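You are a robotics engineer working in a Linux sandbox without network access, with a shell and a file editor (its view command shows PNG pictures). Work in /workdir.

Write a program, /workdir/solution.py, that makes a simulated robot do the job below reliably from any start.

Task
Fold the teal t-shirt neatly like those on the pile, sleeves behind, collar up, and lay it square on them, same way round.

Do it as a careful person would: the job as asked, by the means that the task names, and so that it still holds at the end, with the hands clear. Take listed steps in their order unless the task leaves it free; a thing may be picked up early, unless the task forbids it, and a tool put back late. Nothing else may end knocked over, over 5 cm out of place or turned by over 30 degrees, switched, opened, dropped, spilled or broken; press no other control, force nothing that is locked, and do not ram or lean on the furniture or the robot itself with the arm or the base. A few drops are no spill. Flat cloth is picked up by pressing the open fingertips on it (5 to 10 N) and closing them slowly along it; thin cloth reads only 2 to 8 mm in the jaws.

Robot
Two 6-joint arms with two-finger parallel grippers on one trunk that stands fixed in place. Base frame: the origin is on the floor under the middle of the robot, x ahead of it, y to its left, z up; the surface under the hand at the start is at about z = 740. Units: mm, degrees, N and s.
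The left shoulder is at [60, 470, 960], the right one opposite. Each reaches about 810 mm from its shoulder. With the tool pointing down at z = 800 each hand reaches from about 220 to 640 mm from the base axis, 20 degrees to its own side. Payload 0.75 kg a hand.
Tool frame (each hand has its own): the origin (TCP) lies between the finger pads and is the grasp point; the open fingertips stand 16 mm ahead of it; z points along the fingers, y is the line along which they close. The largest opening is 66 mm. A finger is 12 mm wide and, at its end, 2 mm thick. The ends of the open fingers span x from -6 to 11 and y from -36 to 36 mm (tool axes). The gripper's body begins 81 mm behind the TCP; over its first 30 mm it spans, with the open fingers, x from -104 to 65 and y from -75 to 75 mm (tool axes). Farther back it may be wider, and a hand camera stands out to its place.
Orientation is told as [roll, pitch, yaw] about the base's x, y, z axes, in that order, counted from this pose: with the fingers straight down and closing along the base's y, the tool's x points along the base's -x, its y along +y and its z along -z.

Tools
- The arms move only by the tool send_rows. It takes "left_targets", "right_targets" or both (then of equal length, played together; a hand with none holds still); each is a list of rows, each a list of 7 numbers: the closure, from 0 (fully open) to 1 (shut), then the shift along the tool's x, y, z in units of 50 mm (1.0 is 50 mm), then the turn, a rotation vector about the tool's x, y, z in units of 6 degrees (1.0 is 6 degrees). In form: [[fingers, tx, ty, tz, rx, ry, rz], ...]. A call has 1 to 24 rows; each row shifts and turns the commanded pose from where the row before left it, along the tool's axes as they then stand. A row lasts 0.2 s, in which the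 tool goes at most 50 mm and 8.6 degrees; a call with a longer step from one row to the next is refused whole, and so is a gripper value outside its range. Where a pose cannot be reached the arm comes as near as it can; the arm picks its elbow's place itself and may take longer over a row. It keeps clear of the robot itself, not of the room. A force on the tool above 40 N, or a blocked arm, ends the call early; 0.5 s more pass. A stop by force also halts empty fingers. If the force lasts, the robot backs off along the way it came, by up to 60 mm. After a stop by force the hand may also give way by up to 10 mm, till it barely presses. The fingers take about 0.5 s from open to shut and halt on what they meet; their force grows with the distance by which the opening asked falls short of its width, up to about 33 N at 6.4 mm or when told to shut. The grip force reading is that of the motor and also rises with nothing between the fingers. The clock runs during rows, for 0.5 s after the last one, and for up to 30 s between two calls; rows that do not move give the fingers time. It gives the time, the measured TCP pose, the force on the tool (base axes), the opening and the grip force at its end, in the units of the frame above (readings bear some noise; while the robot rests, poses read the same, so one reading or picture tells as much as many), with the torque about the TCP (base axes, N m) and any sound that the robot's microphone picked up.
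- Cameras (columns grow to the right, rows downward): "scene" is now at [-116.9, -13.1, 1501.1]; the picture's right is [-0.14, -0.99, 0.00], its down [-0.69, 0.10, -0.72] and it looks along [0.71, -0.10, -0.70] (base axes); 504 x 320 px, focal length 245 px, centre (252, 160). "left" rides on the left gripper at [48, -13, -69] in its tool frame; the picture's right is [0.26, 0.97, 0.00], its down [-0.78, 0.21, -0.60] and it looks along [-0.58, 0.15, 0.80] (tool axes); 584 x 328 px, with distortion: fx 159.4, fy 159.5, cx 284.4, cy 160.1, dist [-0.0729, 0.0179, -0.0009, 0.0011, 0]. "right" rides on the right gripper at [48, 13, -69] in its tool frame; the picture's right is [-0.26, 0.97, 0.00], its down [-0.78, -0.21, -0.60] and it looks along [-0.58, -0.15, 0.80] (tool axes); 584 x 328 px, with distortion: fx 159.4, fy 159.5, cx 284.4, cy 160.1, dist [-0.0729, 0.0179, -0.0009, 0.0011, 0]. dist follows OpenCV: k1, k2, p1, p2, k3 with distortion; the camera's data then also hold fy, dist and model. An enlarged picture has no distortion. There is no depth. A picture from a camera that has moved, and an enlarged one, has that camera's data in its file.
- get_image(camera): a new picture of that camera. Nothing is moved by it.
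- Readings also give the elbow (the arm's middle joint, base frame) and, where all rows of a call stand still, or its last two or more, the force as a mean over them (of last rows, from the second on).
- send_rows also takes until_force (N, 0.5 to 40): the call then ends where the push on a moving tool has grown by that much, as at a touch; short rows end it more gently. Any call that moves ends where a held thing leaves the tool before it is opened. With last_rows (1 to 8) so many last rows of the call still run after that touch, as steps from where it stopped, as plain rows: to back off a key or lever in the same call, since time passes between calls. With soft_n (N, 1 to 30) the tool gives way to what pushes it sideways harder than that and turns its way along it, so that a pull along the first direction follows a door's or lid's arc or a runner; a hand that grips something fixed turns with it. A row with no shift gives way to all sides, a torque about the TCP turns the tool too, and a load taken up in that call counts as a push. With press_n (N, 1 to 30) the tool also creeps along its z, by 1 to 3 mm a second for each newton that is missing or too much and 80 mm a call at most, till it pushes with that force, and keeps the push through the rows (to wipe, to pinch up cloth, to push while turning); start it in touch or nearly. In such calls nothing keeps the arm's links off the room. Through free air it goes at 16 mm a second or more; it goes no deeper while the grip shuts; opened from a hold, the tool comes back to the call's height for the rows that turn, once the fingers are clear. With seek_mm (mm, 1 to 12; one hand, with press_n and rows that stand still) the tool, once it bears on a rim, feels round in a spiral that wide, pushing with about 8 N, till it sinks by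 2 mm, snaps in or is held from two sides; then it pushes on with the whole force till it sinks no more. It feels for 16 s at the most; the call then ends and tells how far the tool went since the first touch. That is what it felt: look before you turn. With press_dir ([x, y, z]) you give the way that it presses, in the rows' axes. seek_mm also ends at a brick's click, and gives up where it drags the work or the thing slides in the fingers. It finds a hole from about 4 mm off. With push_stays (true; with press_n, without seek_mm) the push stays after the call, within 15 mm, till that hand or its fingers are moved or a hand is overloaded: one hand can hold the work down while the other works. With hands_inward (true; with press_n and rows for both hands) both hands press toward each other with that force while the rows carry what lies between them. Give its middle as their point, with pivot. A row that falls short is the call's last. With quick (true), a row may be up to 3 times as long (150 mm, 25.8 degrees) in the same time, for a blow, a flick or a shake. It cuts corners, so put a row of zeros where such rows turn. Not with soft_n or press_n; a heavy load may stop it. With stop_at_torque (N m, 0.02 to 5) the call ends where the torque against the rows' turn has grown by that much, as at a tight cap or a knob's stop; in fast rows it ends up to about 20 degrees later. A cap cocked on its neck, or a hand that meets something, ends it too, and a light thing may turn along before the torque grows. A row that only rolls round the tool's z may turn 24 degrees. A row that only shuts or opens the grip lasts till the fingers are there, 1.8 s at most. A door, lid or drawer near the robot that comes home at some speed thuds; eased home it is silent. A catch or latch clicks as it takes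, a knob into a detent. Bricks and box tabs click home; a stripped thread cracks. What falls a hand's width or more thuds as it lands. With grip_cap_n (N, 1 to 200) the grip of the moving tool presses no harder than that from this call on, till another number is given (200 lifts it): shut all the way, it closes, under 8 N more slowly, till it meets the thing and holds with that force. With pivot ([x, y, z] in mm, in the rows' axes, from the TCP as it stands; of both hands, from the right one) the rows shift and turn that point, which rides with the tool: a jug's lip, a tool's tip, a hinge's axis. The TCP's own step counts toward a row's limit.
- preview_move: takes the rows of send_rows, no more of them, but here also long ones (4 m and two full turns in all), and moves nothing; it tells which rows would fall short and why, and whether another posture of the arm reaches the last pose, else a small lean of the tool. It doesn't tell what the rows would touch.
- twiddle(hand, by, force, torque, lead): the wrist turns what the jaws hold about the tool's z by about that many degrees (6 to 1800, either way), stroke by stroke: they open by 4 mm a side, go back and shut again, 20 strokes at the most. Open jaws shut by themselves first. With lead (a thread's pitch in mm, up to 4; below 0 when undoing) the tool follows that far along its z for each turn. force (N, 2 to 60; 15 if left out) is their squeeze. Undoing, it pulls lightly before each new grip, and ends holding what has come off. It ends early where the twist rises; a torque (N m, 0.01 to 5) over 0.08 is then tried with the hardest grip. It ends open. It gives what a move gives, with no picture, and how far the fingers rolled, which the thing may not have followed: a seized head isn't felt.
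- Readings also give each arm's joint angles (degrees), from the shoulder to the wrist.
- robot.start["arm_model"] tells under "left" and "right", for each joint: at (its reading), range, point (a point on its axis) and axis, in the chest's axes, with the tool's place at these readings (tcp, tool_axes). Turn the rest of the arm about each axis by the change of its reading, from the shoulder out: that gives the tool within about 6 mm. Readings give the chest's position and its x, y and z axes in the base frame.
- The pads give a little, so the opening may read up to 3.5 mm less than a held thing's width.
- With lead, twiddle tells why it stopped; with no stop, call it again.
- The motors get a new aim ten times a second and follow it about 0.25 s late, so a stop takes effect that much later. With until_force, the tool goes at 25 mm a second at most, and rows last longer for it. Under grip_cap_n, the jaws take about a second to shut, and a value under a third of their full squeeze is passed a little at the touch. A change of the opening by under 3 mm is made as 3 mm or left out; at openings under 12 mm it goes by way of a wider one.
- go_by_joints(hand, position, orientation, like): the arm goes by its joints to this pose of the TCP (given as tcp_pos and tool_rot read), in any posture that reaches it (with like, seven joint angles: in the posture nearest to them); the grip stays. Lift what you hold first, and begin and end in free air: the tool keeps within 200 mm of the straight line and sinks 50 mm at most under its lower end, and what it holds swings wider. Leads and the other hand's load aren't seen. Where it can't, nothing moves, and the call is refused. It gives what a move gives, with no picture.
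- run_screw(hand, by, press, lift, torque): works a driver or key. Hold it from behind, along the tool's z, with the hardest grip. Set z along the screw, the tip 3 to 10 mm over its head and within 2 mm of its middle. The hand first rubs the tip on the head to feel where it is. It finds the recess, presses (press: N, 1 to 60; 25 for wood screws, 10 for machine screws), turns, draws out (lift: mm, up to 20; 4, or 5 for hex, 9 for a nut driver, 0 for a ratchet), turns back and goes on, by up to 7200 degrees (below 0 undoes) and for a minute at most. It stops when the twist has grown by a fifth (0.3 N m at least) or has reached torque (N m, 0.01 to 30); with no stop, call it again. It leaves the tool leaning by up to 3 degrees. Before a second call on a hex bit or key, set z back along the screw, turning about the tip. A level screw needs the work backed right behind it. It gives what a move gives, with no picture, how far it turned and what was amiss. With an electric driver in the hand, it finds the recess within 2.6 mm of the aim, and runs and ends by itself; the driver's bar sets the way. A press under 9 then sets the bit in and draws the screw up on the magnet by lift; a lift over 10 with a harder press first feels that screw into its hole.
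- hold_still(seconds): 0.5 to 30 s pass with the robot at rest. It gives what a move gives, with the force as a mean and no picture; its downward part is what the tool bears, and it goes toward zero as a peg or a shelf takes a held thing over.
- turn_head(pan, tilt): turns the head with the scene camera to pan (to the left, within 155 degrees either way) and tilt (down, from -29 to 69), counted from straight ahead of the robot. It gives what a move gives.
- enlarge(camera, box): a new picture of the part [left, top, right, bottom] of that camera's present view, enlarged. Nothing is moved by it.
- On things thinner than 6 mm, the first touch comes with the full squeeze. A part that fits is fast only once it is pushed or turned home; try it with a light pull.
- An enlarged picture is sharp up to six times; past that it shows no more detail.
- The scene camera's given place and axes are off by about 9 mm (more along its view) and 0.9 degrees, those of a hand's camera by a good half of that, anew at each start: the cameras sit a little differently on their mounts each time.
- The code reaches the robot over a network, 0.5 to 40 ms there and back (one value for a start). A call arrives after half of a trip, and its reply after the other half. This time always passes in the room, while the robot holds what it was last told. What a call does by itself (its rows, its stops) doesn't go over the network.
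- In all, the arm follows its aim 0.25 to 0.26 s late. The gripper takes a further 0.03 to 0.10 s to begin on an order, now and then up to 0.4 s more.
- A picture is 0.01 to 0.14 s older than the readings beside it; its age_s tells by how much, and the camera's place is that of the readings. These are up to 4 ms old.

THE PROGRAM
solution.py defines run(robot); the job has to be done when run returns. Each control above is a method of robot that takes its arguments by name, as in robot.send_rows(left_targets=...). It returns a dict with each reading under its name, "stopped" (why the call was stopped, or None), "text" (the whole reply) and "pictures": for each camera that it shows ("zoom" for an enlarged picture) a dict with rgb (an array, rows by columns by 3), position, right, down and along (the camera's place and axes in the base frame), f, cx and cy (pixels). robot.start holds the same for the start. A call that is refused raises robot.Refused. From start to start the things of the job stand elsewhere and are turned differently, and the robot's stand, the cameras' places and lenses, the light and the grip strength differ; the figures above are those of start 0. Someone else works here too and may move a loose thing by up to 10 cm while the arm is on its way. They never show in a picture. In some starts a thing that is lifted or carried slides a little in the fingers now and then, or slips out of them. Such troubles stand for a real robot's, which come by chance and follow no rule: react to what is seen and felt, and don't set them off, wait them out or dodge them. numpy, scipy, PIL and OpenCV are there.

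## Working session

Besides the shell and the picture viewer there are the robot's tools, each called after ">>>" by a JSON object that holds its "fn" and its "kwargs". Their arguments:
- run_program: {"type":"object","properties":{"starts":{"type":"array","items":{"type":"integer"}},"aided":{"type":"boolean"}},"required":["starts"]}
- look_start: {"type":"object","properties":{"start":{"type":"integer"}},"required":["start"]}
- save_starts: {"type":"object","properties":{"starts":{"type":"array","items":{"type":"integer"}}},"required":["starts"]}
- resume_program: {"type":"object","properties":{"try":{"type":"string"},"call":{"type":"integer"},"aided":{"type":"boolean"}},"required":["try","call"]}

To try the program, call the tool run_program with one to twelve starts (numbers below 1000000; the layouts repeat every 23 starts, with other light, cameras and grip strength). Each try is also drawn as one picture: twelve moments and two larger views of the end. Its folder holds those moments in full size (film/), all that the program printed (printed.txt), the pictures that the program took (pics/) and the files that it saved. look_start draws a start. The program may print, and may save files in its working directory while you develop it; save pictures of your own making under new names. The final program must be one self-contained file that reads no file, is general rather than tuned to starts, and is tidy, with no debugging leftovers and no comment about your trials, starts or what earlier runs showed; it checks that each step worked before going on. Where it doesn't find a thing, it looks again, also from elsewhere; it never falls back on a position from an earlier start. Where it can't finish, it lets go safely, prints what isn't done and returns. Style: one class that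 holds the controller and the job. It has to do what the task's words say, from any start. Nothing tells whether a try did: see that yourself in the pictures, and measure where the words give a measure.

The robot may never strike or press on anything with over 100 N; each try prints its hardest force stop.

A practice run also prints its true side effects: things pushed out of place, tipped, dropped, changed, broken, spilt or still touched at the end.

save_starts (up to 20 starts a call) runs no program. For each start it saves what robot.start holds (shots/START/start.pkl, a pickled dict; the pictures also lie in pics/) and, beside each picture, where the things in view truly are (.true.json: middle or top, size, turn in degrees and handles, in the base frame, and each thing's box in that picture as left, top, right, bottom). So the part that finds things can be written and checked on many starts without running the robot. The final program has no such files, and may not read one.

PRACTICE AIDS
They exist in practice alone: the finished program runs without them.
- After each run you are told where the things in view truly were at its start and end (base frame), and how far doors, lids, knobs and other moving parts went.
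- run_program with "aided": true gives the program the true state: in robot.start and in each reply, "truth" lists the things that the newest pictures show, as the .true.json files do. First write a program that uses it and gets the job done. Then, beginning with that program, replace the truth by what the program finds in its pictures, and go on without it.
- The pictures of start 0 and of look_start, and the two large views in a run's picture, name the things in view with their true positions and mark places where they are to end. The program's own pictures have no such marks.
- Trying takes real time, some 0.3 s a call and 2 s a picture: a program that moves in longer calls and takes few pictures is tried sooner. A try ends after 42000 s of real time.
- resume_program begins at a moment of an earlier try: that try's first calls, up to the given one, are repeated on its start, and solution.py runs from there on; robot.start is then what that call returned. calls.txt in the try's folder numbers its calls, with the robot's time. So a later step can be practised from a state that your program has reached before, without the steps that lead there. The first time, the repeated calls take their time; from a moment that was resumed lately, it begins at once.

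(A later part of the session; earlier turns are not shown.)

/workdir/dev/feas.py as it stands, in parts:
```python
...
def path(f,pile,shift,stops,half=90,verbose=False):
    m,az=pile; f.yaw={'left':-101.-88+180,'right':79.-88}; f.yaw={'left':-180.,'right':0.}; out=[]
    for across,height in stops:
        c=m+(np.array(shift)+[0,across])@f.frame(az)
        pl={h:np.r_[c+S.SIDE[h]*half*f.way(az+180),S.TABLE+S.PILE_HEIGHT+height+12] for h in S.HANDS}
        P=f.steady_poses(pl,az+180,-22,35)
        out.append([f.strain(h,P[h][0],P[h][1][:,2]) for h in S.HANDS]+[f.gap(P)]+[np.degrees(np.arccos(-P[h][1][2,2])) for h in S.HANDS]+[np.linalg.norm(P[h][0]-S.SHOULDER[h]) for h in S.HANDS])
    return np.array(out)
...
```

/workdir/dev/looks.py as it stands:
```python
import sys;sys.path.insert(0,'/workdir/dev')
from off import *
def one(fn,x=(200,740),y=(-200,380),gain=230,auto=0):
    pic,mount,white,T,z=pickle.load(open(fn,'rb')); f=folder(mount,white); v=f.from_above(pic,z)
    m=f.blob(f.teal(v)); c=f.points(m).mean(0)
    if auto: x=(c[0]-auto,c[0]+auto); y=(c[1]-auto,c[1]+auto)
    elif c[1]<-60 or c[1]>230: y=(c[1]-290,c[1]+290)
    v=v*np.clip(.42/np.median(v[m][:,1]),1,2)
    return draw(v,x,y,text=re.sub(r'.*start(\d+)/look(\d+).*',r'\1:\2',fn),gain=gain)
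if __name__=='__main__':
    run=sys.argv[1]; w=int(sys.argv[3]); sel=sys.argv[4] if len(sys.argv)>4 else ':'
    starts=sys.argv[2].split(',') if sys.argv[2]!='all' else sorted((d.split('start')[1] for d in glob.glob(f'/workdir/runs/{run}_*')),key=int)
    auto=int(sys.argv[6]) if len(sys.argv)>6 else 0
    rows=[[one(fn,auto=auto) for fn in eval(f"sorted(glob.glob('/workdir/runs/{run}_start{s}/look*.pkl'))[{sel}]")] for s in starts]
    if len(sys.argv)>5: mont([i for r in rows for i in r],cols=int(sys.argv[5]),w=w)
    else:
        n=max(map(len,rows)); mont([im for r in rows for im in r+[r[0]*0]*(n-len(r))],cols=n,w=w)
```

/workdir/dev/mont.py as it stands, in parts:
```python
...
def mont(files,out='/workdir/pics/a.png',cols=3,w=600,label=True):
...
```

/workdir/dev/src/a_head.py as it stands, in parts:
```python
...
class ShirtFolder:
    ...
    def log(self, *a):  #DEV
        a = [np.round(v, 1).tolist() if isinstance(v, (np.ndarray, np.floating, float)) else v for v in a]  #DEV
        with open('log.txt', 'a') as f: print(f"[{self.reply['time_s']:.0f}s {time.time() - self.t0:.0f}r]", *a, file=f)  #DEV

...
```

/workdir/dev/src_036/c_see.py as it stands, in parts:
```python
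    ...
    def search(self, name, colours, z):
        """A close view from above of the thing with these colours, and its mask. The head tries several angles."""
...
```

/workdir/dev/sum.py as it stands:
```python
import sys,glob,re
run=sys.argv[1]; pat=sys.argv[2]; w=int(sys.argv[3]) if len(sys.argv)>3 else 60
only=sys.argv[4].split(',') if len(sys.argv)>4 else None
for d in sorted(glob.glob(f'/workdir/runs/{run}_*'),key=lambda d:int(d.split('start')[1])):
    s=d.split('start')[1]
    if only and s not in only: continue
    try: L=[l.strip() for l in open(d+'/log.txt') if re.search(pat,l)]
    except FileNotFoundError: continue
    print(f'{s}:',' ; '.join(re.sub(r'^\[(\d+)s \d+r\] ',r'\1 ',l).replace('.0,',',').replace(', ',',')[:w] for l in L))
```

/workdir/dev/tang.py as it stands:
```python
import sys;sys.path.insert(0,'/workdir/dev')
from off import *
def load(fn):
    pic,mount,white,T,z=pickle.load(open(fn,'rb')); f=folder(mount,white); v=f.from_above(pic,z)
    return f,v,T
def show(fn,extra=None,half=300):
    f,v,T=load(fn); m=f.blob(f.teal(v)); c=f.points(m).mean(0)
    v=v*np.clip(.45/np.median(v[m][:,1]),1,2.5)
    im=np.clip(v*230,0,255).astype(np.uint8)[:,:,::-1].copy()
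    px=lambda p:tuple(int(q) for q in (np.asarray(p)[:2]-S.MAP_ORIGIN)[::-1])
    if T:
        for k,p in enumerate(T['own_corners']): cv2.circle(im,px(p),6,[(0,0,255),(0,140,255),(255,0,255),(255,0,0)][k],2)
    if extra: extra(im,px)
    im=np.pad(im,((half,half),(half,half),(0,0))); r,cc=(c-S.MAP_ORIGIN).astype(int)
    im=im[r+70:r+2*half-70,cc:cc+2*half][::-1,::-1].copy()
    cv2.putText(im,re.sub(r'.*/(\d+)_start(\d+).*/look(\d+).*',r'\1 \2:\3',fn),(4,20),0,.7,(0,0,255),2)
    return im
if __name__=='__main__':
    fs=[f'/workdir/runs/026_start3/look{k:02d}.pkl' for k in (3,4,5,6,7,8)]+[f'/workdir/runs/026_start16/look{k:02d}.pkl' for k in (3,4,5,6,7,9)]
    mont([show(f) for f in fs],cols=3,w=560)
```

View /workdir/pics/a.png

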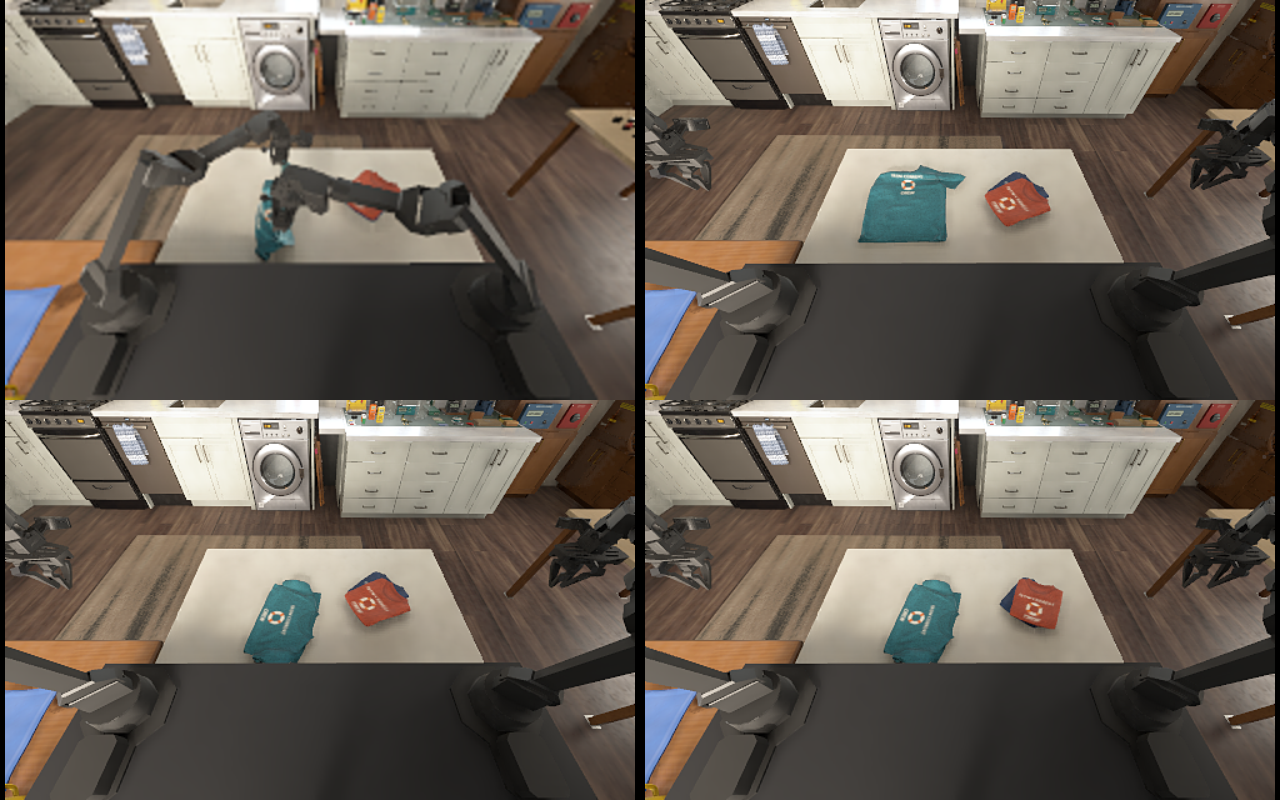

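```bash
cd /workdir; awk -F's ' '{t=substr($1,2)+0; if (t>=452 && t<=481) print}' runs/037_start4/log.txt | cut -c1-200; cat runs/037_start4/printed.txt | tail; grep -n ' 4[5-8][0-9]\.' runs/037_start4/calls.txt | cut -c1-150 | head -50
```

```text
[452s 7182r] pressed | l [503, 227, 746] err [-1, 0, 2] F [-2, 1, 10] w 46.2 g 0 | r [518, -80, 741] err [-8, 1, 2] F [-4, -2, 8] w 46.2 g 1
[454s 7220r] pinched | l [503, 226, 746] err [-1, -1, 3] F [-2, 0, 8] w 4.7 g 20 | r [519, -80, 742] err [-6, 2, 4] F [-5, -2, 7] w 3.7 g 33
[455s 7260r] eased | l [503, 226, 746] err [-1, -1, -1] F [2, -2, 8] w 4.7 g 21 | r [519, -80, 742] err [-6, 2, 0] F [-2, 0, 6] w 3.7 g 33
[458s 7341r] carried | l [377, 257, 1175] err [-3, -3, -7] F [-4, 2, -5] w 4.3 g 20 | r [386, -57, 1162] err [6, 2, -18] F [1, 0, -1] w 3.4 g 34
[460s 7383r] STOP stopped in row 3 (left hand): the force on the tool changed by as much as was asked; the commanded pose now li []
[460s 7383r] carried | l [380, 271, 1166] err [0, 0, 0] F [-4, 1, -4] w 4.3 g 20 | r [378, -68, 1170] err [0, 0, 0] F [2, 5, 3] w 3.7 g 33
[460s 7383r] taut 169.7
[462s 7421r] STOP stopped in row 3 (left hand): the force on the tool changed by as much as was asked; the commanded pose now li []
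[462s 7421r] carried | l [376, 278, 1165] err [0, 0, 0] F [-2, -2, -3] w 4.3 g 20 | r [365, -74, 1162] err [0, 0, 0] F [-1, 2, -2] w 3.7 g 33
[462s 7421r] taut 176.2
[463s 7458r] STOP stopped in row 3 (right hand): the force on the tool changed by as much as was asked; the commanded pose now l []
[463s 7458r] carried | l [370, 278, 1159] err [0, 0, 0] F [-3, -2, -4] w 4.3 g 20 | r [355, -78, 1156] err [0, 0, 0] F [-2, 2, -2] w 3.7 g 33
[463s 7458r] taut 177.7
[465s 7491r] carried | l [194, 303, 1141] err [-6, -2, -23] F [1, -4, 1] w 4.3 g 20 | r [180, -45, 1141] err [-20, 0, -24] F [0, 1, -1] w 3.4 g 33
[468s 7578r] carried | l [614, 305, 751] err [-8, 6, -21] F [-6, 0, 2] w 4.3 g 20 | r [595, -38, 751] err [-27, 0, -23] F [-4, -1, 2] w 3.4 g 33
[480s 7711r] look 19 area 114907 print 6079 {'centre': [509.0, 187.0, 746.0], 'corners': [[625.0, 321.0, 755.0], [298.0, 341.0, 743.0], [300.0, 31.0, 749.0], [616.0, -45.0, 748.0]], 'top_z': 770.0, 'o
[480s 7712r] fit [530.3, 191.3, 0.6, -234.1] mean 2.5 [0, 0, -8, -16, 0, 3, 3, 12, 5, 0, 0] [0, 0, 1, 1, 0, 0, -1, -2, -1, -1, 1] [0, 3]
[480s 7712r] fit [542.4, 190.7, 1.3, -246.3] mean 6.599999904632568 [2, -2, -6, -6, 3, 15, 15, 23, 16, 8, 6] [-2, -2, 1, 0, 1, 1, 0, -1, -1, 1, 2] [37, 9, 7, 5, 2, 1, -2, 35, 7, -1, 3, 5, 5, 5]
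[480s 7713r] pile [462.1, -242.3] -64.7 [220.9, 187.9] None None
[480s 7713r] shake tips {'left': array([603., 336.]), 'right': array([618., -43.])} 2
[480s 7713r] pinch [598.0, 320.0, -87.8, 0.0] [611.0, -23.0, 39.7, 42.0]
Not done: the t-shirt could not be folded
295:295 450.1 s send_rows
296:296 451.3 s send_rows
297:297 452.4 s send_rows
298:298 453.6 s send_rows
299:299 454.8 s send_rows
300:300 457.7 s send_rows
301:301 459.6 s send_rows
302:302 461.5 s send_rows
303:303 463.3 s send_rows
304:304 464.8 s send_rows
305:305 468.4 s send_rows
306:306 474.4 s send_rows
307:307 475.3 s send_rows
308:308 478.8 s send_rows
309:309 479.6 s go_by_joints
310:310 480.5 s go_by_joints
311:311 480.5 s get_image
312:312 480.6 s enlarge
313:313 480.9 s get_image
314:314 481.0 s enlarge
315:315 485.2 s send_rows
316:316 486.3 s send_rows
317:317 487.6 s send_rows
318:318 488.9 s send_rows
```

```bash
cd /workdir; python3 dev/sum.py 037 'test lay|inhold|faults' 200 | sed 's/ ; /\n     /g'; cat dev/decide.py; for r in 036 037 035 034 033; do python3 dev/sum.py $r '\] pile ' 45 | cut -c1-50; done | sort -n | uniq -w3
```

```text
4: 140 test lay [0.8,0.0] 0
     160 inhold [[7.6,-8.9],[10.7,-9.5]] 18.5
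     168 faults [234.6,199.5] edges [[6.4,-9.1],[7.9,1.8]] fill 85.5 out 3.9 wr 16.799999237060547 print 4167 [-33.8,13.0] []
6: 150 test lay [0.2,0.0] 0
     166 inhold [[1.1,-1.5],[-0.6,-7.6]] 27.5
     179 faults [220.4,191.9] edges [[2.5,-1.5],[-5.8,2.9]] fill 90.6 out 7.2 wr 20.700000762939453 print 4256 [-21.5,7.8] []
     424 test lay [0.3,0.0] 0
     441 inhold [[10.7,-7.8],[16.3,-13.6]] 20.5
     450 faults [232.6,193.6] edges [[12.6,-8.9],[15,-2.5]] fill 87.6 out 5.3 wr 18.600000381469727 print 4201 [-28,9.2] []
8: 144 test lay [-0.1,0.0] 0
     163 inhold [[-9.6,-9.8],[-1.4,9.5]] 20.700000762939453
     172 faults [222,200.4] edges [[-10.5,-11.5],[-17.4,6.1]] fill 91.8 out 5.5 wr 21.700000762939453 print 4053 [-23.8,10.2] []
9: 142 test lay [0.1,0.0] 0
     158 inhold [[18.3,20.8],[16,-0.1]] 25.399999618530273
     158 test lay [-3.4,-8.3] -12.7
     170 inhold [[9,8.2],[0.5,-8.9]] 23.899999618530273
     184 faults [223,180.0] edges [[8.8,7.6],[3.9,-0.4]] fill 92.6 out 1.0 wr 28.100000381469727 print 4467 [-35.5,-1.3] ['it is wrinkled']
10: 160 test lay [0.4,0.0] 0
     175 inhold [[8.1,13.9],[7.2,-9.7]] 28.5
     184 faults [216.5,185.0] edges [[13.4,6.5],[-0.1,3.8]] fill 86.3 out 14.5 wr 25.299999237060547 print 3873 [-23.1,-11.9] []
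11: 137 test lay [-0.4,0.0] 0
     154 inhold [[16,22.3],[12.5,-6.5]] 20.5
     154 test lay [-3.2,-6.3] -10.1
     167 inhold [[4.6,13.4],[-3.4,-12.7]] 15.0
     176 faults [225.5,168.4] edges [[5.5,11.4],[-0.3,-5.6]] fill 89.7 out 2.2 wr 18.399999618530273 print 4336 [-27,-1.6] []
12: 142 test lay [0.5,0.0] 0
     157 inhold [[20.8,25.5],[27.2,4.0]] 24.100000381469727
     157 test lay [-4.5,-11.8] -18.0
     169 inhold [[10.4,0.8],[13.3,-7.6]] 22.399999618530273
     177 faults [240.3,177.5] edges [[10.4,-2.5],[9.3,2.9]] fill 85.9 out 7.5 wr 23.299999237060547 print 4556 [-37.4,-1.7] []
     410 test lay [1,0.0] 0
     425 inhold [[20,10.4],[28.7,4.2]] 30.799999237060547
     425 test lay [-4,-5.9] -18.0
     436 inhold [[13.7,8.6],[18.7,-6.6]] 20.299999237060547
     436 test lay [-7.3,-6.7] -24.0
     448 inhold [[10.6,7.7],[14.8,-1.0]] 21.899999618530273
     457 faults [237.4,176.4] edges [[10,5.5],[14.3,-1.5]] fill 84.3 out 4.6 wr 22.399999618530273 print 4141 [-31.7,-3.0] []
15: 148 test lay [0,0.0] 0
     164 inhold [[12.2,15.7],[6.8,-3.0]] 26.600000381469727
     178 faults [213.5,183.7] edges [[16,10.7],[1.2,3.3]] fill 91.9 out 2.7 wr 22.600000381469727 print 4076 [-24,-4.6] []
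     458 test lay [-0.5,0.0] 0
     474 inhold [[10.6,11.8],[6.3,-1.9]] 19.899999618530273
     484 faults [216,194.3] edges [[11.4,7.0],[-0.9,6.7]] fill 89.3 out 7.5 wr 18.700000762939453 print 4215 [-19.2,7.7] []
17: 143 test lay [1,0.0] 0
     159 inhold [[2.2,7.4],[-5.1,-1.0]] 17.600000381469727
     173 faults [222.8,191.9] edges [[2.2,5.5],[-0.5,8.1]] fill 92.0 out 5.2 wr 15.199999809265137 print 4627 [-22.9,7.7] []
19: 146 test lay [1.3,0.0] 0
     163 inhold [[13.2,8.6],[24.4,-2.3]] 15.899999618530273
     163 test lay [-2.7,-2.5] -14.2
     175 inhold [[-17.4,8.3],[10.5,-8.2]] 23.600000381469727
     185 faults [247.6,193.3] edges [[-18.5,7.7],[3.8,13.3]] fill 83.3 out 17.8 wr 19.700000762939453 print 4428 [-27,11.4] ['a part sticks out']
     457 test lay [0.5,0.0] 0
     474 inhold [[14,12.3],[8.3,-7.8]] 25.100000381469727
     483 faults [219.2,189.6] edges [[13.9,11.5],[2.1,13.9]] fill 91.4 out 4.0 wr 19.5 print 4017 [-20.8,10.9] []
24: 136 test lay [0,0.0] 0
     152 inhold [[10.9,10.7],[5.9,2.2]] 19.200000762939453
     165 faults [226.1,188.7] edges [[10.9,6.8],[7.1,10.9]] fill 91.4 out 5.6 wr 17.700000762939453 print 4665 [-33.1,5.3] []
     485 test lay [0.2,0.0] 0
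     500 inhold [[15.8,10.8],[11,0.2]] 18.200000762939453
     514 faults [224.8,188.7] edges [[16.7,9.5],[12.4,8.9]] fill 90.9 out 4.1 wr 16.700000762939453 print 4813 [-35.7,5.6] []
33: 159 test lay [-0.6,0.0] 0
     173 inhold [[1.2,16.9],[13.2,-12.3]] 22.100000381469727
     182 faults [232.8,170.8] edges [[1.2,13.8],[4.9,-4.7]] fill 86.5 out 5.0 wr 18.299999237060547 print 4007 [-29.1,-9.6] []
import sys;sys.path.insert(0,'/workdir/dev')
from neat import *
import tang,time
def shirt_of(fn):
    pic,mount,white,T,z=pickle.load(open(fn,'rb')); f=folder(mount,white)
    f.photograph=lambda *a,**k:pic; f.overview=pic; f.turn_head=lambda *a,**k:None
    cwd=os.getcwd(); os.chdir('/tmp'); sh=f.look(z); os.chdir(cwd); return f,sh,T,z
def looks(run,starts=None):
  for d in sorted(glob.glob(f'/workdir/runs/{run}_*'),key=lambda d:int(re.search(r'start(\d+)',d)[1])):
    s=int(re.search(r'start(\d+)',d)[1])
    if starts and s not in starts: continue
    ends=[];pile=None
    for l in open(d+'/log.txt'):
        m=re.search(r'\] pile (\[.*?\]) (\S+)',l)
        if m: pile=(np.array(ast.literal_eval(m[1])),float(m[2]))
        if '] carried' in l: ends=[np.array(ast.literal_eval(m)[:2],float) for m in re.findall(r'[lr] (\[[-\d, ]+\]) err',l)]
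        m=re.search(r'\] look (\d+)',l)
        if m: yield s,f'{d}/look{int(m[1]):02d}.pkl',pile,ends; ends=[]
if __name__=='__main__':
  ims=[]; last=None
  for s,fn,pile,ends in looks(sys.argv[1],[int(v) for v in sys.argv[2].split(',')] if len(sys.argv)>2 else None):
    f,sh,T,z=shirt_of(fn); f.pile=pile; f.ends=ends
    if z>770: continue
    t=time.time(); halved,flat=f.fit(sh,S.CREASE),f.fit(sh,S.HEM); poses=f.side_grasp(sh,halved); kind='S'
    if not poses: poses=f.crease_grasp(sh,flat); kind='X'
    if not poses:
        for pair,kind in f.pairs(sh,flat):
            poses=f.grasp(sh,pair,kind)
            if poses: break
        else: kind='pull'
    if s!=last: print(f'\n{s}:',end=' '); last=s
    print(kind+('' if time.time()-t<3 else f'({time.time()-t:.0f}s)'),end=', ')
    if len(sys.argv)>2:
        def extra(im,px):
            for h,(p,a) in (poses or {}).items(): cv2.line(im,px(p[:2]-23*a[:2,1]),px(p[:2]+23*a[:2,1]),(0,255,0) if h=='left' else (0,255,255),4)
        im=tang.show(fn,extra); cv2.putText(im,kind,(4,50),0,.9,(0,0,255),2); ims.append(im)
  if ims: mont(ims,cols=6,w=280)
0: 16 pile [342.3,-356.0] 1.5 [218.1,176.0] {'ce ;
1: 16 pile [321.1,-269.4] -14.0 [219.7,178.7] No ;
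2: 16 pile [328.8,-239.8] -31.3 [221.3,181.1] No ;
3: 16 pile [405,-272.4] 22.4 [220.8,179.0] None  ;
4: 16 pile [448,-313.9] -19.2 [220.7,177.7] {'ce ;
5: 16 pile [356.4,-412.6] 1.2 [221.6,178.3] {'ce ;
6: 16 pile [444.7,-388.9] 19.7 [221,180.7] {'cen ;
7: 16 pile [367.6,-194.9] -12.0 [220.7,177.9] No ;
8: 16 pile [421.2,-381.0] -9.5 [220,177.6] {'cen ;
9: 16 pile [388.7,-245.0] 8.1 [219.1,177.2] None ;
10: 16 pile [534.4,-295.8] -13.2 [217,177.2] None 
11: 16 pile [428.9,-175.5] -11.3 [216.7,176.7] No 
12: 16 pile [326.5,-253.3] 10.9 [219.9,178.8] Non 
13: 16 pile [444,-346.6] -23.2 [216,174.5] {'cent 
14: 17 pile [353.5,-240.0] -28.4 [218.9,179.8] No 
15: 16 pile [412.4,-280.8] 31.1 [219.3,177.1] Non 
16: 16 pile [383,-326.1] 29.2 [220,177.6] {'centr 
17: 16 pile [467.2,-316.3] 13.7 [220.2,177.6] Non 
18: 17 pile [421,-256.3] 9.3 [219.1,175.4] None N 
19: 16 pile [466.4,-212.5] 18.8 [221.4,178.7] Non 
24: 16 pile [321.4,-267.6] -14.0 [219,177.5] None 
31: 16 pile [426,-382.2] -9.5 [220.5,177.9] {'cen 
33: 16 pile [535.4,-301.8] -11.3 [221.4,177.1] No 
```

```bash
cd /workdir; python3 - <<'E'
import glob,re
for d in sorted(glob.glob('runs/037_*'),key=lambda d:int(d.split('start')[1])):
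    L=open(d+'/log.txt').read().split('\n'); s=d.split('start')[1]; out=[]
    for i,l in enumerate(L):
        m=re.search(r'\] look (\d+) area (\d+) print (\d+)',l)
        if m and int(m[1])>9 and '] fit' in L[i+1]:
            f=re.search(r'fit \[(.*?)\] mean (\S+)',L[i+2]); v=[float(x) for x in f[1].split(',')]
            k=next((x.split()[3] for x in L[i+3:i+6] if '] shake' in x),'-')
            if float(f[2])<16: out.append(f"{m[1]}:a{int(m[2])//1000} p{int(m[3])//100} az{v[2]:.0f} e{v[3]:.0f} m{float(f[2]):.0f} {k}")
    print(s,' | '.join(out))
E
```

```text
4 12:a121 p0 az87 e-274 m10 tips | 13:a97 p28 az78 e-252 m16 hem | 14:a121 p42 az-197 e-271 m8 tips | 15:a113 p0 az0 e-220 m10 hem | 16:a133 p0 az-0 e-290 m4 crossed | 18:a106 p50 az4 e-235 m8 tips | 19:a114 p60 az1 e-246 m7 tips | 20:a106 p39 az-7 e-215 m11 hem | 21:a135 p54 az-5 e-292 m3 -
6 11:a101 p26 az-82 e-271 m13 tips | 12:a103 p0 az-78 e-251 m16 hem | 13:a127 p0 az-161 e-280 m6 tips | 14:a129 p0 az-161 e-280 m5 tips | 15:a111 p5 az1 e-213 m11 hem | 16:a131 p53 az-2 e-285 m4 -
8 17:a90 p0 az-83 e-227 m15 hem | 18:a111 p0 az1 e-261 m10 hem | 19:a116 p0 az-173 e-269 m6 tips | 20:a107 p7 az-7 e-223 m10 hem | 21:a130 p51 az-0 e-286 m4 -
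9 17:a122 p42 az-160 e-282 m9 hem | 18:a117 p39 az-163 e-274 m8 tips | 19:a91 p18 az-81 e-197 m11 hem | 20:a126 p0 az-2 e-281 m4 crossed | 22:a104 p46 az2 e-228 m14 hem | 23:a101 p49 az0 e-218 m15 hem
10 12:a90 p46 az-90 e-224 m16 tips | 14:a91 p47 az-178 e-240 m14 tips | 15:a100 p7 az-83 e-194 m12 hem | 16:a130 p0 az-0 e-284 m3 crossed | 18:a121 p51 az-3 e-255 m7 tips | 19:a123 p49 az-0 e-247 m9 tips | 20:a123 p54 az-4 e-258 m6 tips | 21:a122 p58 az-4 e-249 m8 tips | 22:a115 p50 az-5 e-227 m9 tips | 23:a110 p38 az-98 e-199 m10 hem
11 14:a100 p47 az-179 e-210 m16 tips | 15:a93 p0 az83 e-195 m12 hem | 16:a129 p0 az-7 e-284 m5 crossed | 18:a104 p51 az1 e-226 m12 hem | 19:a99 p36 az-3 e-202 m13 hem | 20:a95 p34 az-4 e-202 m16 hem | 22:a91 p30 az-2 e-184 m16 hem | 23:a91 p30 az0 e-193 m16 hem
12 14:a121 p28 az-10 e-239 m9 tips | 15:a113 p43 az-2 e-219 m8 hem | 16:a135 p53 az1 e-290 m3 -
15 13:a89 p0 az-81 e-229 m15 hem | 14:a117 p0 az-167 e-268 m6 tips | 15:a95 p0 az-87 e-195 m9 hem | 16:a129 p53 az0 e-284 m3 -
17 12:a105 p0 az82 e-280 m11 tips | 13:a90 p23 az-78 e-225 m15 tips | 15:a90 p44 az-104 e-211 m15 hem | 16:a81 p24 az-102 e-220 m14 tips | 17:a112 p40 az1 e-219 m11 hem | 18:a126 p48 az4 e-271 m4 tips | 19:a127 p55 az-0 e-258 m4 tips | 20:a99 p0 az-80 e-197 m10 hem | 21:a117 p26 az0 e-249 m6 tips
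19 13:a108 p52 az-79 e-272 m12 tips | 14:a98 p0 az-77 e-244 m15 hem | 15:a127 p0 az-161 e-281 m6 tips | 16:a126 p0 az-162 e-282 m5 tips | 17:a102 p0 az-83 e-198 m9 hem | 18:a128 p51 az-2 e-277 m3 -
24 12:a99 p0 az-78 e-237 m15 hem | 13:a128 p0 az-162 e-285 m5 tips | 14:a105 p0 az-82 e-205 m9 tips | 15:a114 p14 az88 e-228 m8 tips | 16:a90 p0 az72 e-222 m16 tips | 17:a108 p0 az-93 e-201 m9 hem | 18:a138 p55 az0 e-296 m3 -
33 
```

```bash
cd /workdir; python3 - <<'E'
import sys;sys.path.insert(0,'/workdir/dev')
from looks import *
ims=[one(f'/workdir/runs/037_start{s}/look{n}.pkl',x=(200,680),y=(-130,350)) for s,n in ((4,17),(9,21),(10,17),(11,17))]
mont(ims,cols=2,w=640)
E
grep -h -B3 'look 17 ' runs/037_start{4,10,11}/log.txt | grep carried | cut -c1-200; grep -l 'shake crossed' runs/*/log.txt
```

```text
[395s 6281r] carried | l [374, 237, 1156] err [-6, -12, -20] F [3, -11, 4] w 2.8 g 33 | r [364, -37, 1150] err [-16, 11, -37] F [3, 10, 1] w 3.4 g 33
[402s 6443r] carried | l [539, -35, 755] err [-7, -1, -20] F [-11, 4, 6] w 2.5 g 33 | r [265, -42, 752] err [11, -7, -28] F [7, 4, -1] w 3.4 g 33
[382s 6007r] carried | l [378, 226, 1170] err [-2, -10, -4] F [2, -5, 2] w 2.9 g 33 | r [375, -50, 1169] err [-5, 12, -19] F [1, 6, 0] w 2.9 g 33
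[389s 6194r] carried | l [540, -41, 756] err [-6, -1, -6] F [-6, 5, 8] w 2.9 g 33 | r [254, -45, 758] err [0, -5, -5] F [3, 3, 0] w 2.9 g 33
[378s 6340r] carried | l [372, 252, 1160] err [0, 0, 0] F [-2, -3, -2] w 4.0 g 30 | r [360, -4, 1159] err [0, 0, 0] F [0, 3, 0] w 4.4 g 7
[385s 6515r] carried | l [520, -3, 750] err [-4, 8, -21] F [-7, 4, 4] w 3.7 g 30 | r [269, -16, 747] err [-6, -6, -26] F [5, 4, 0] w 4.2 g 7
runs/027_start10/log.txt
runs/027_start13/log.txt
runs/027_start15/log.txt
runs/027_start3/log.txt
runs/027_start5/log.txt
runs/027_start8/log.txt
runs/027_start9/log.txt
runs/030_start13/log.txt
runs/034_start15/log.txt
runs/037_start10/log.txt
runs/037_start11/log.txt
runs/037_start4/log.txt
runs/037_start9/log.txt
```

View /workdir/pics/a.png

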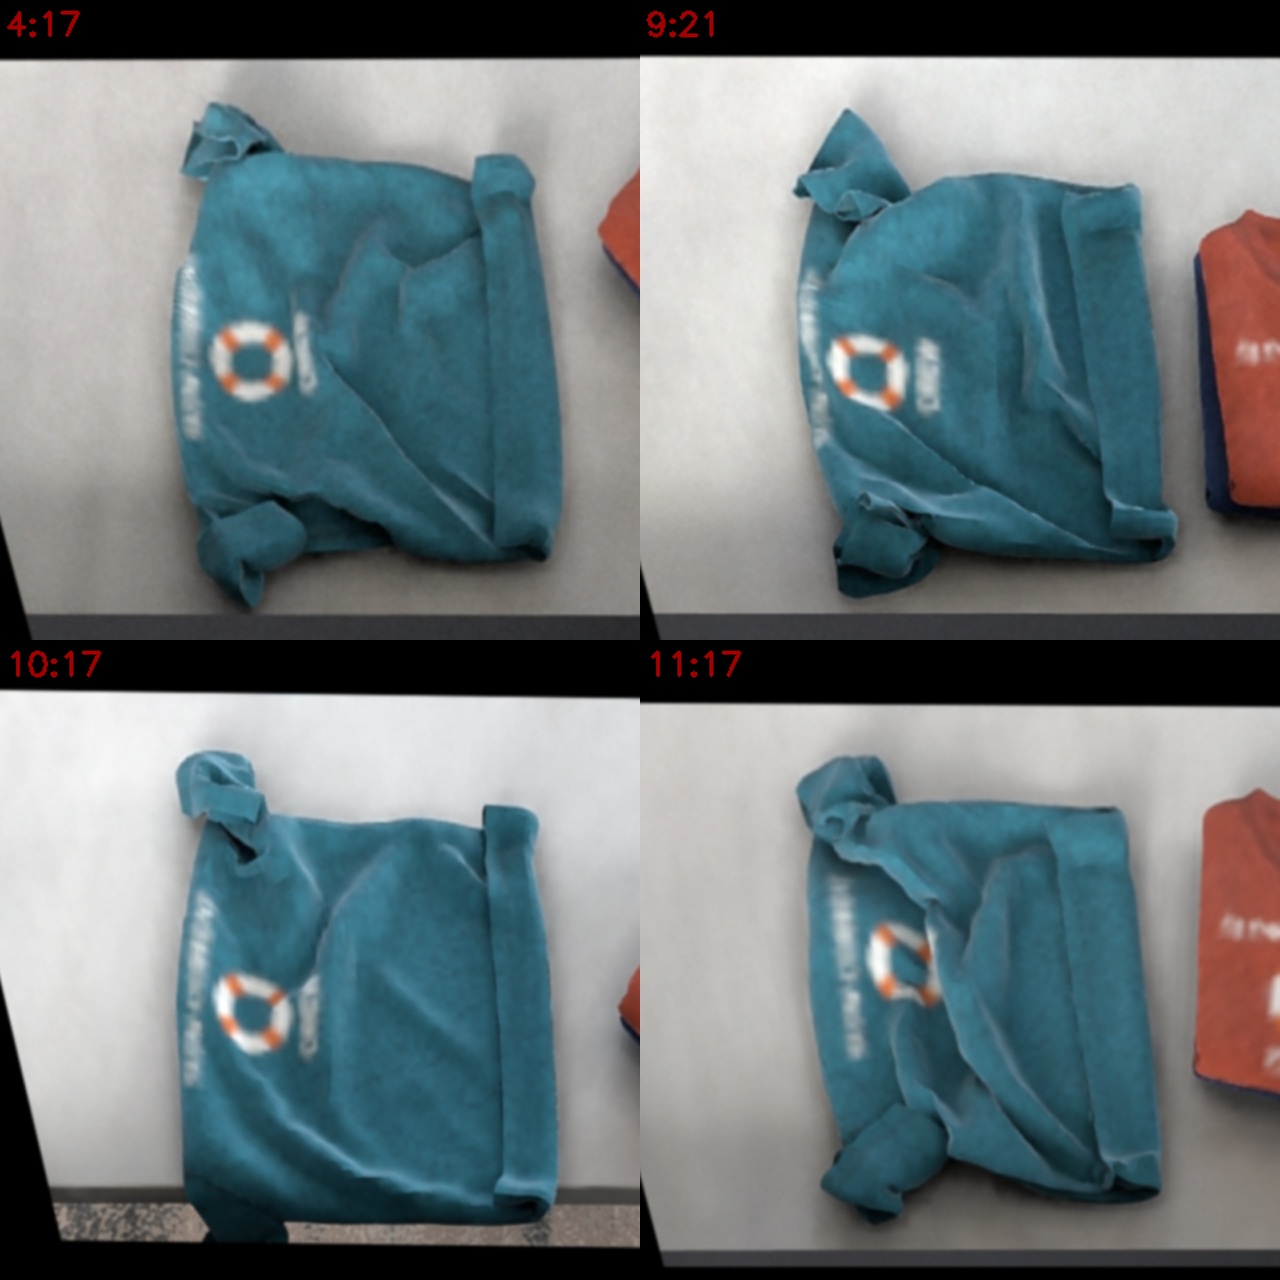

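```bash
cd /workdir; python3 - <<'E'
import glob,re,ast,numpy as np
n=0
for f in sorted(glob.glob('runs/0[23]*/log.txt')):
    last=None
    for l in open(f):
        if '] push ' in l or '] packet' in l and 0: last=None
        m=re.search(r'^\[(\d+)s.*\] pile (\[.*?\]) (\S+)',l)
        if m:
            try: p=np.array(ast.literal_eval(m[2]),float); a=float(m[3])
            except Exception: continue
            if last is not None and len(p)==2:
                n+=1
                if np.linalg.norm(p-last[0])>10 or abs(a-last[1])>5: print(f,last[2],m[1],last[0],last[1],'->',p,a)
            last=p,a,m[1]
print(n)
E
```

```text
runs/027_start15/log.txt 806 835 [ 388.7 -153.6] 3.0 -> [ 392.7 -184.6] 8.1
runs/027_start15/log.txt 1184 1214 [ 391.6 -151.6] 1.7 -> [ 389.  -151.4] 8.5
runs/027_start3/log.txt 434 468 [ 400.3 -155.8] -1.4 -> [ 388.8 -142.4] -13.7
runs/027_start8/log.txt 305 324 [ 460.3 -216.4] -38.8 -> [ 478.8 -213.4] -27.9
runs/027_start8/log.txt 324 353 [ 478.8 -213.4] -27.9 -> [ 499.2 -213. ] -36.6
runs/032_start0/log.txt 97 113 [ 337.4 -356.5] 1.8 -> [ 338.1 -289.4] 6.2
runs/032_start1/log.txt 93 108 [ 325.4 -273.1] -13.5 -> [ 344.3 -208.7] -4.9
runs/032_start1/log.txt 122 136 [ 344.3 -208.7] -4.9 -> [ 336.1 -202. ] -1.8
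runs/032_start10/log.txt 98 113 [ 531.3 -305.9] -12.1 -> [ 414.1 -250.1] -16.7
runs/032_start10/log.txt 113 126 [ 414.1 -250.1] -16.7 -> [ 458.6 -261.5] -14.3
runs/032_start13/log.txt 92 106 [ 447.4 -356.2] -23.6 -> [ 328.4 -306.8] -19.8
runs/032_start13/log.txt 106 119 [ 328.4 -306.8] -19.8 -> [ 376.2 -321.2] -20.3
runs/032_start15/log.txt 90 105 [ 424.1 -286.7] 31.4 -> [ 338.9 -337.5] 33.5
runs/032_start15/log.txt 105 117 [ 338.9 -337.5] 33.5 -> [ 381.7 -310.1] 32.7
runs/032_start16/log.txt 94 109 [ 391.3 -329.8] 28.8 -> [ 356.1 -267.6] 41.1
runs/032_start16/log.txt 109 123 [ 356.1 -267.6] 41.1 -> [ 316.2 -301. ] 50.7
runs/032_start16/log.txt 123 136 [ 316.2 -301. ] 50.7 -> [ 349.8 -261.9] 50.1
runs/032_start3/log.txt 92 106 [ 406.9 -268.6] 20.8 -> [ 324.5 -296.1] 21.1
runs/032_start3/log.txt 106 119 [ 324.5 -296.1] 21.1 -> [ 372.5 -277.6] 21.7
runs/032_start4/log.txt 92 106 [ 449.7 -315.9] -19.3 -> [ 328.9 -269.6] -18.4
runs/032_start4/log.txt 106 120 [ 328.9 -269.6] -18.4 -> [ 374.9 -284.1] -18.4
runs/032_start5/log.txt 99 116 [ 349.5 -407. ] 0.0 -> [ 359.5 -333.7] -2.1
runs/032_start5/log.txt 116 130 [ 359.5 -333.7] -2.1 -> [ 297.5 -327.3] -9.6
runs/032_start5/log.txt 130 143 [ 297.5 -327.3] -9.6 -> [ 343.1 -331.7] -10.8
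runs/032_start6/log.txt 92 106 [ 445.1 -390.4] 19.4 -> [ 323.6 -431. ] 21.9
runs/032_start6/log.txt 106 118 [ 323.6 -431. ] 21.9 -> [ 372.  -412.8] 23.0
runs/032_start8/log.txt 95 109 [ 419.9 -383.6] -9.5 -> [ 317. -372.] -7.4
runs/032_start8/log.txt 109 121 [ 317. -372.] -7.4 -> [ 366.5 -376.3] -6.7
runs/032_start9/log.txt 97 114 [ 374.2 -239.2] 7.3 -> [ 373.8 -167.9] 5.9
runs/032_start9/log.txt 114 128 [ 373.8 -167.9] 5.9 -> [ 308.6 -163.7] -1.5
runs/032_start9/log.txt 128 141 [ 308.6 -163.7] -1.5 -> [ 355.5 -159. ] 0.0
runs/034_start13/log.txt 137 219 [ 519.1 -245.1] -48.0 -> [ 534.  -214.8] -36.9
runs/034_start8/log.txt 140 247 [ 502.4 -222.5] -37.8 -> [ 505.9 -207.4] -32.9
runs/037_start4/log.txt 446 480 [ 505.  -223.4] -42.5 -> [ 462.1 -242.3] -64.7
runs/037_start6/log.txt 298 317 [ 463.2 -194.3] -29.5 -> [ 473.9 -187.8] -25.0
runs/037_start9/log.txt 276 292 [ 387.3 -140.3] 2.4 -> [ 393.1 -153.7] 4.2
920
```

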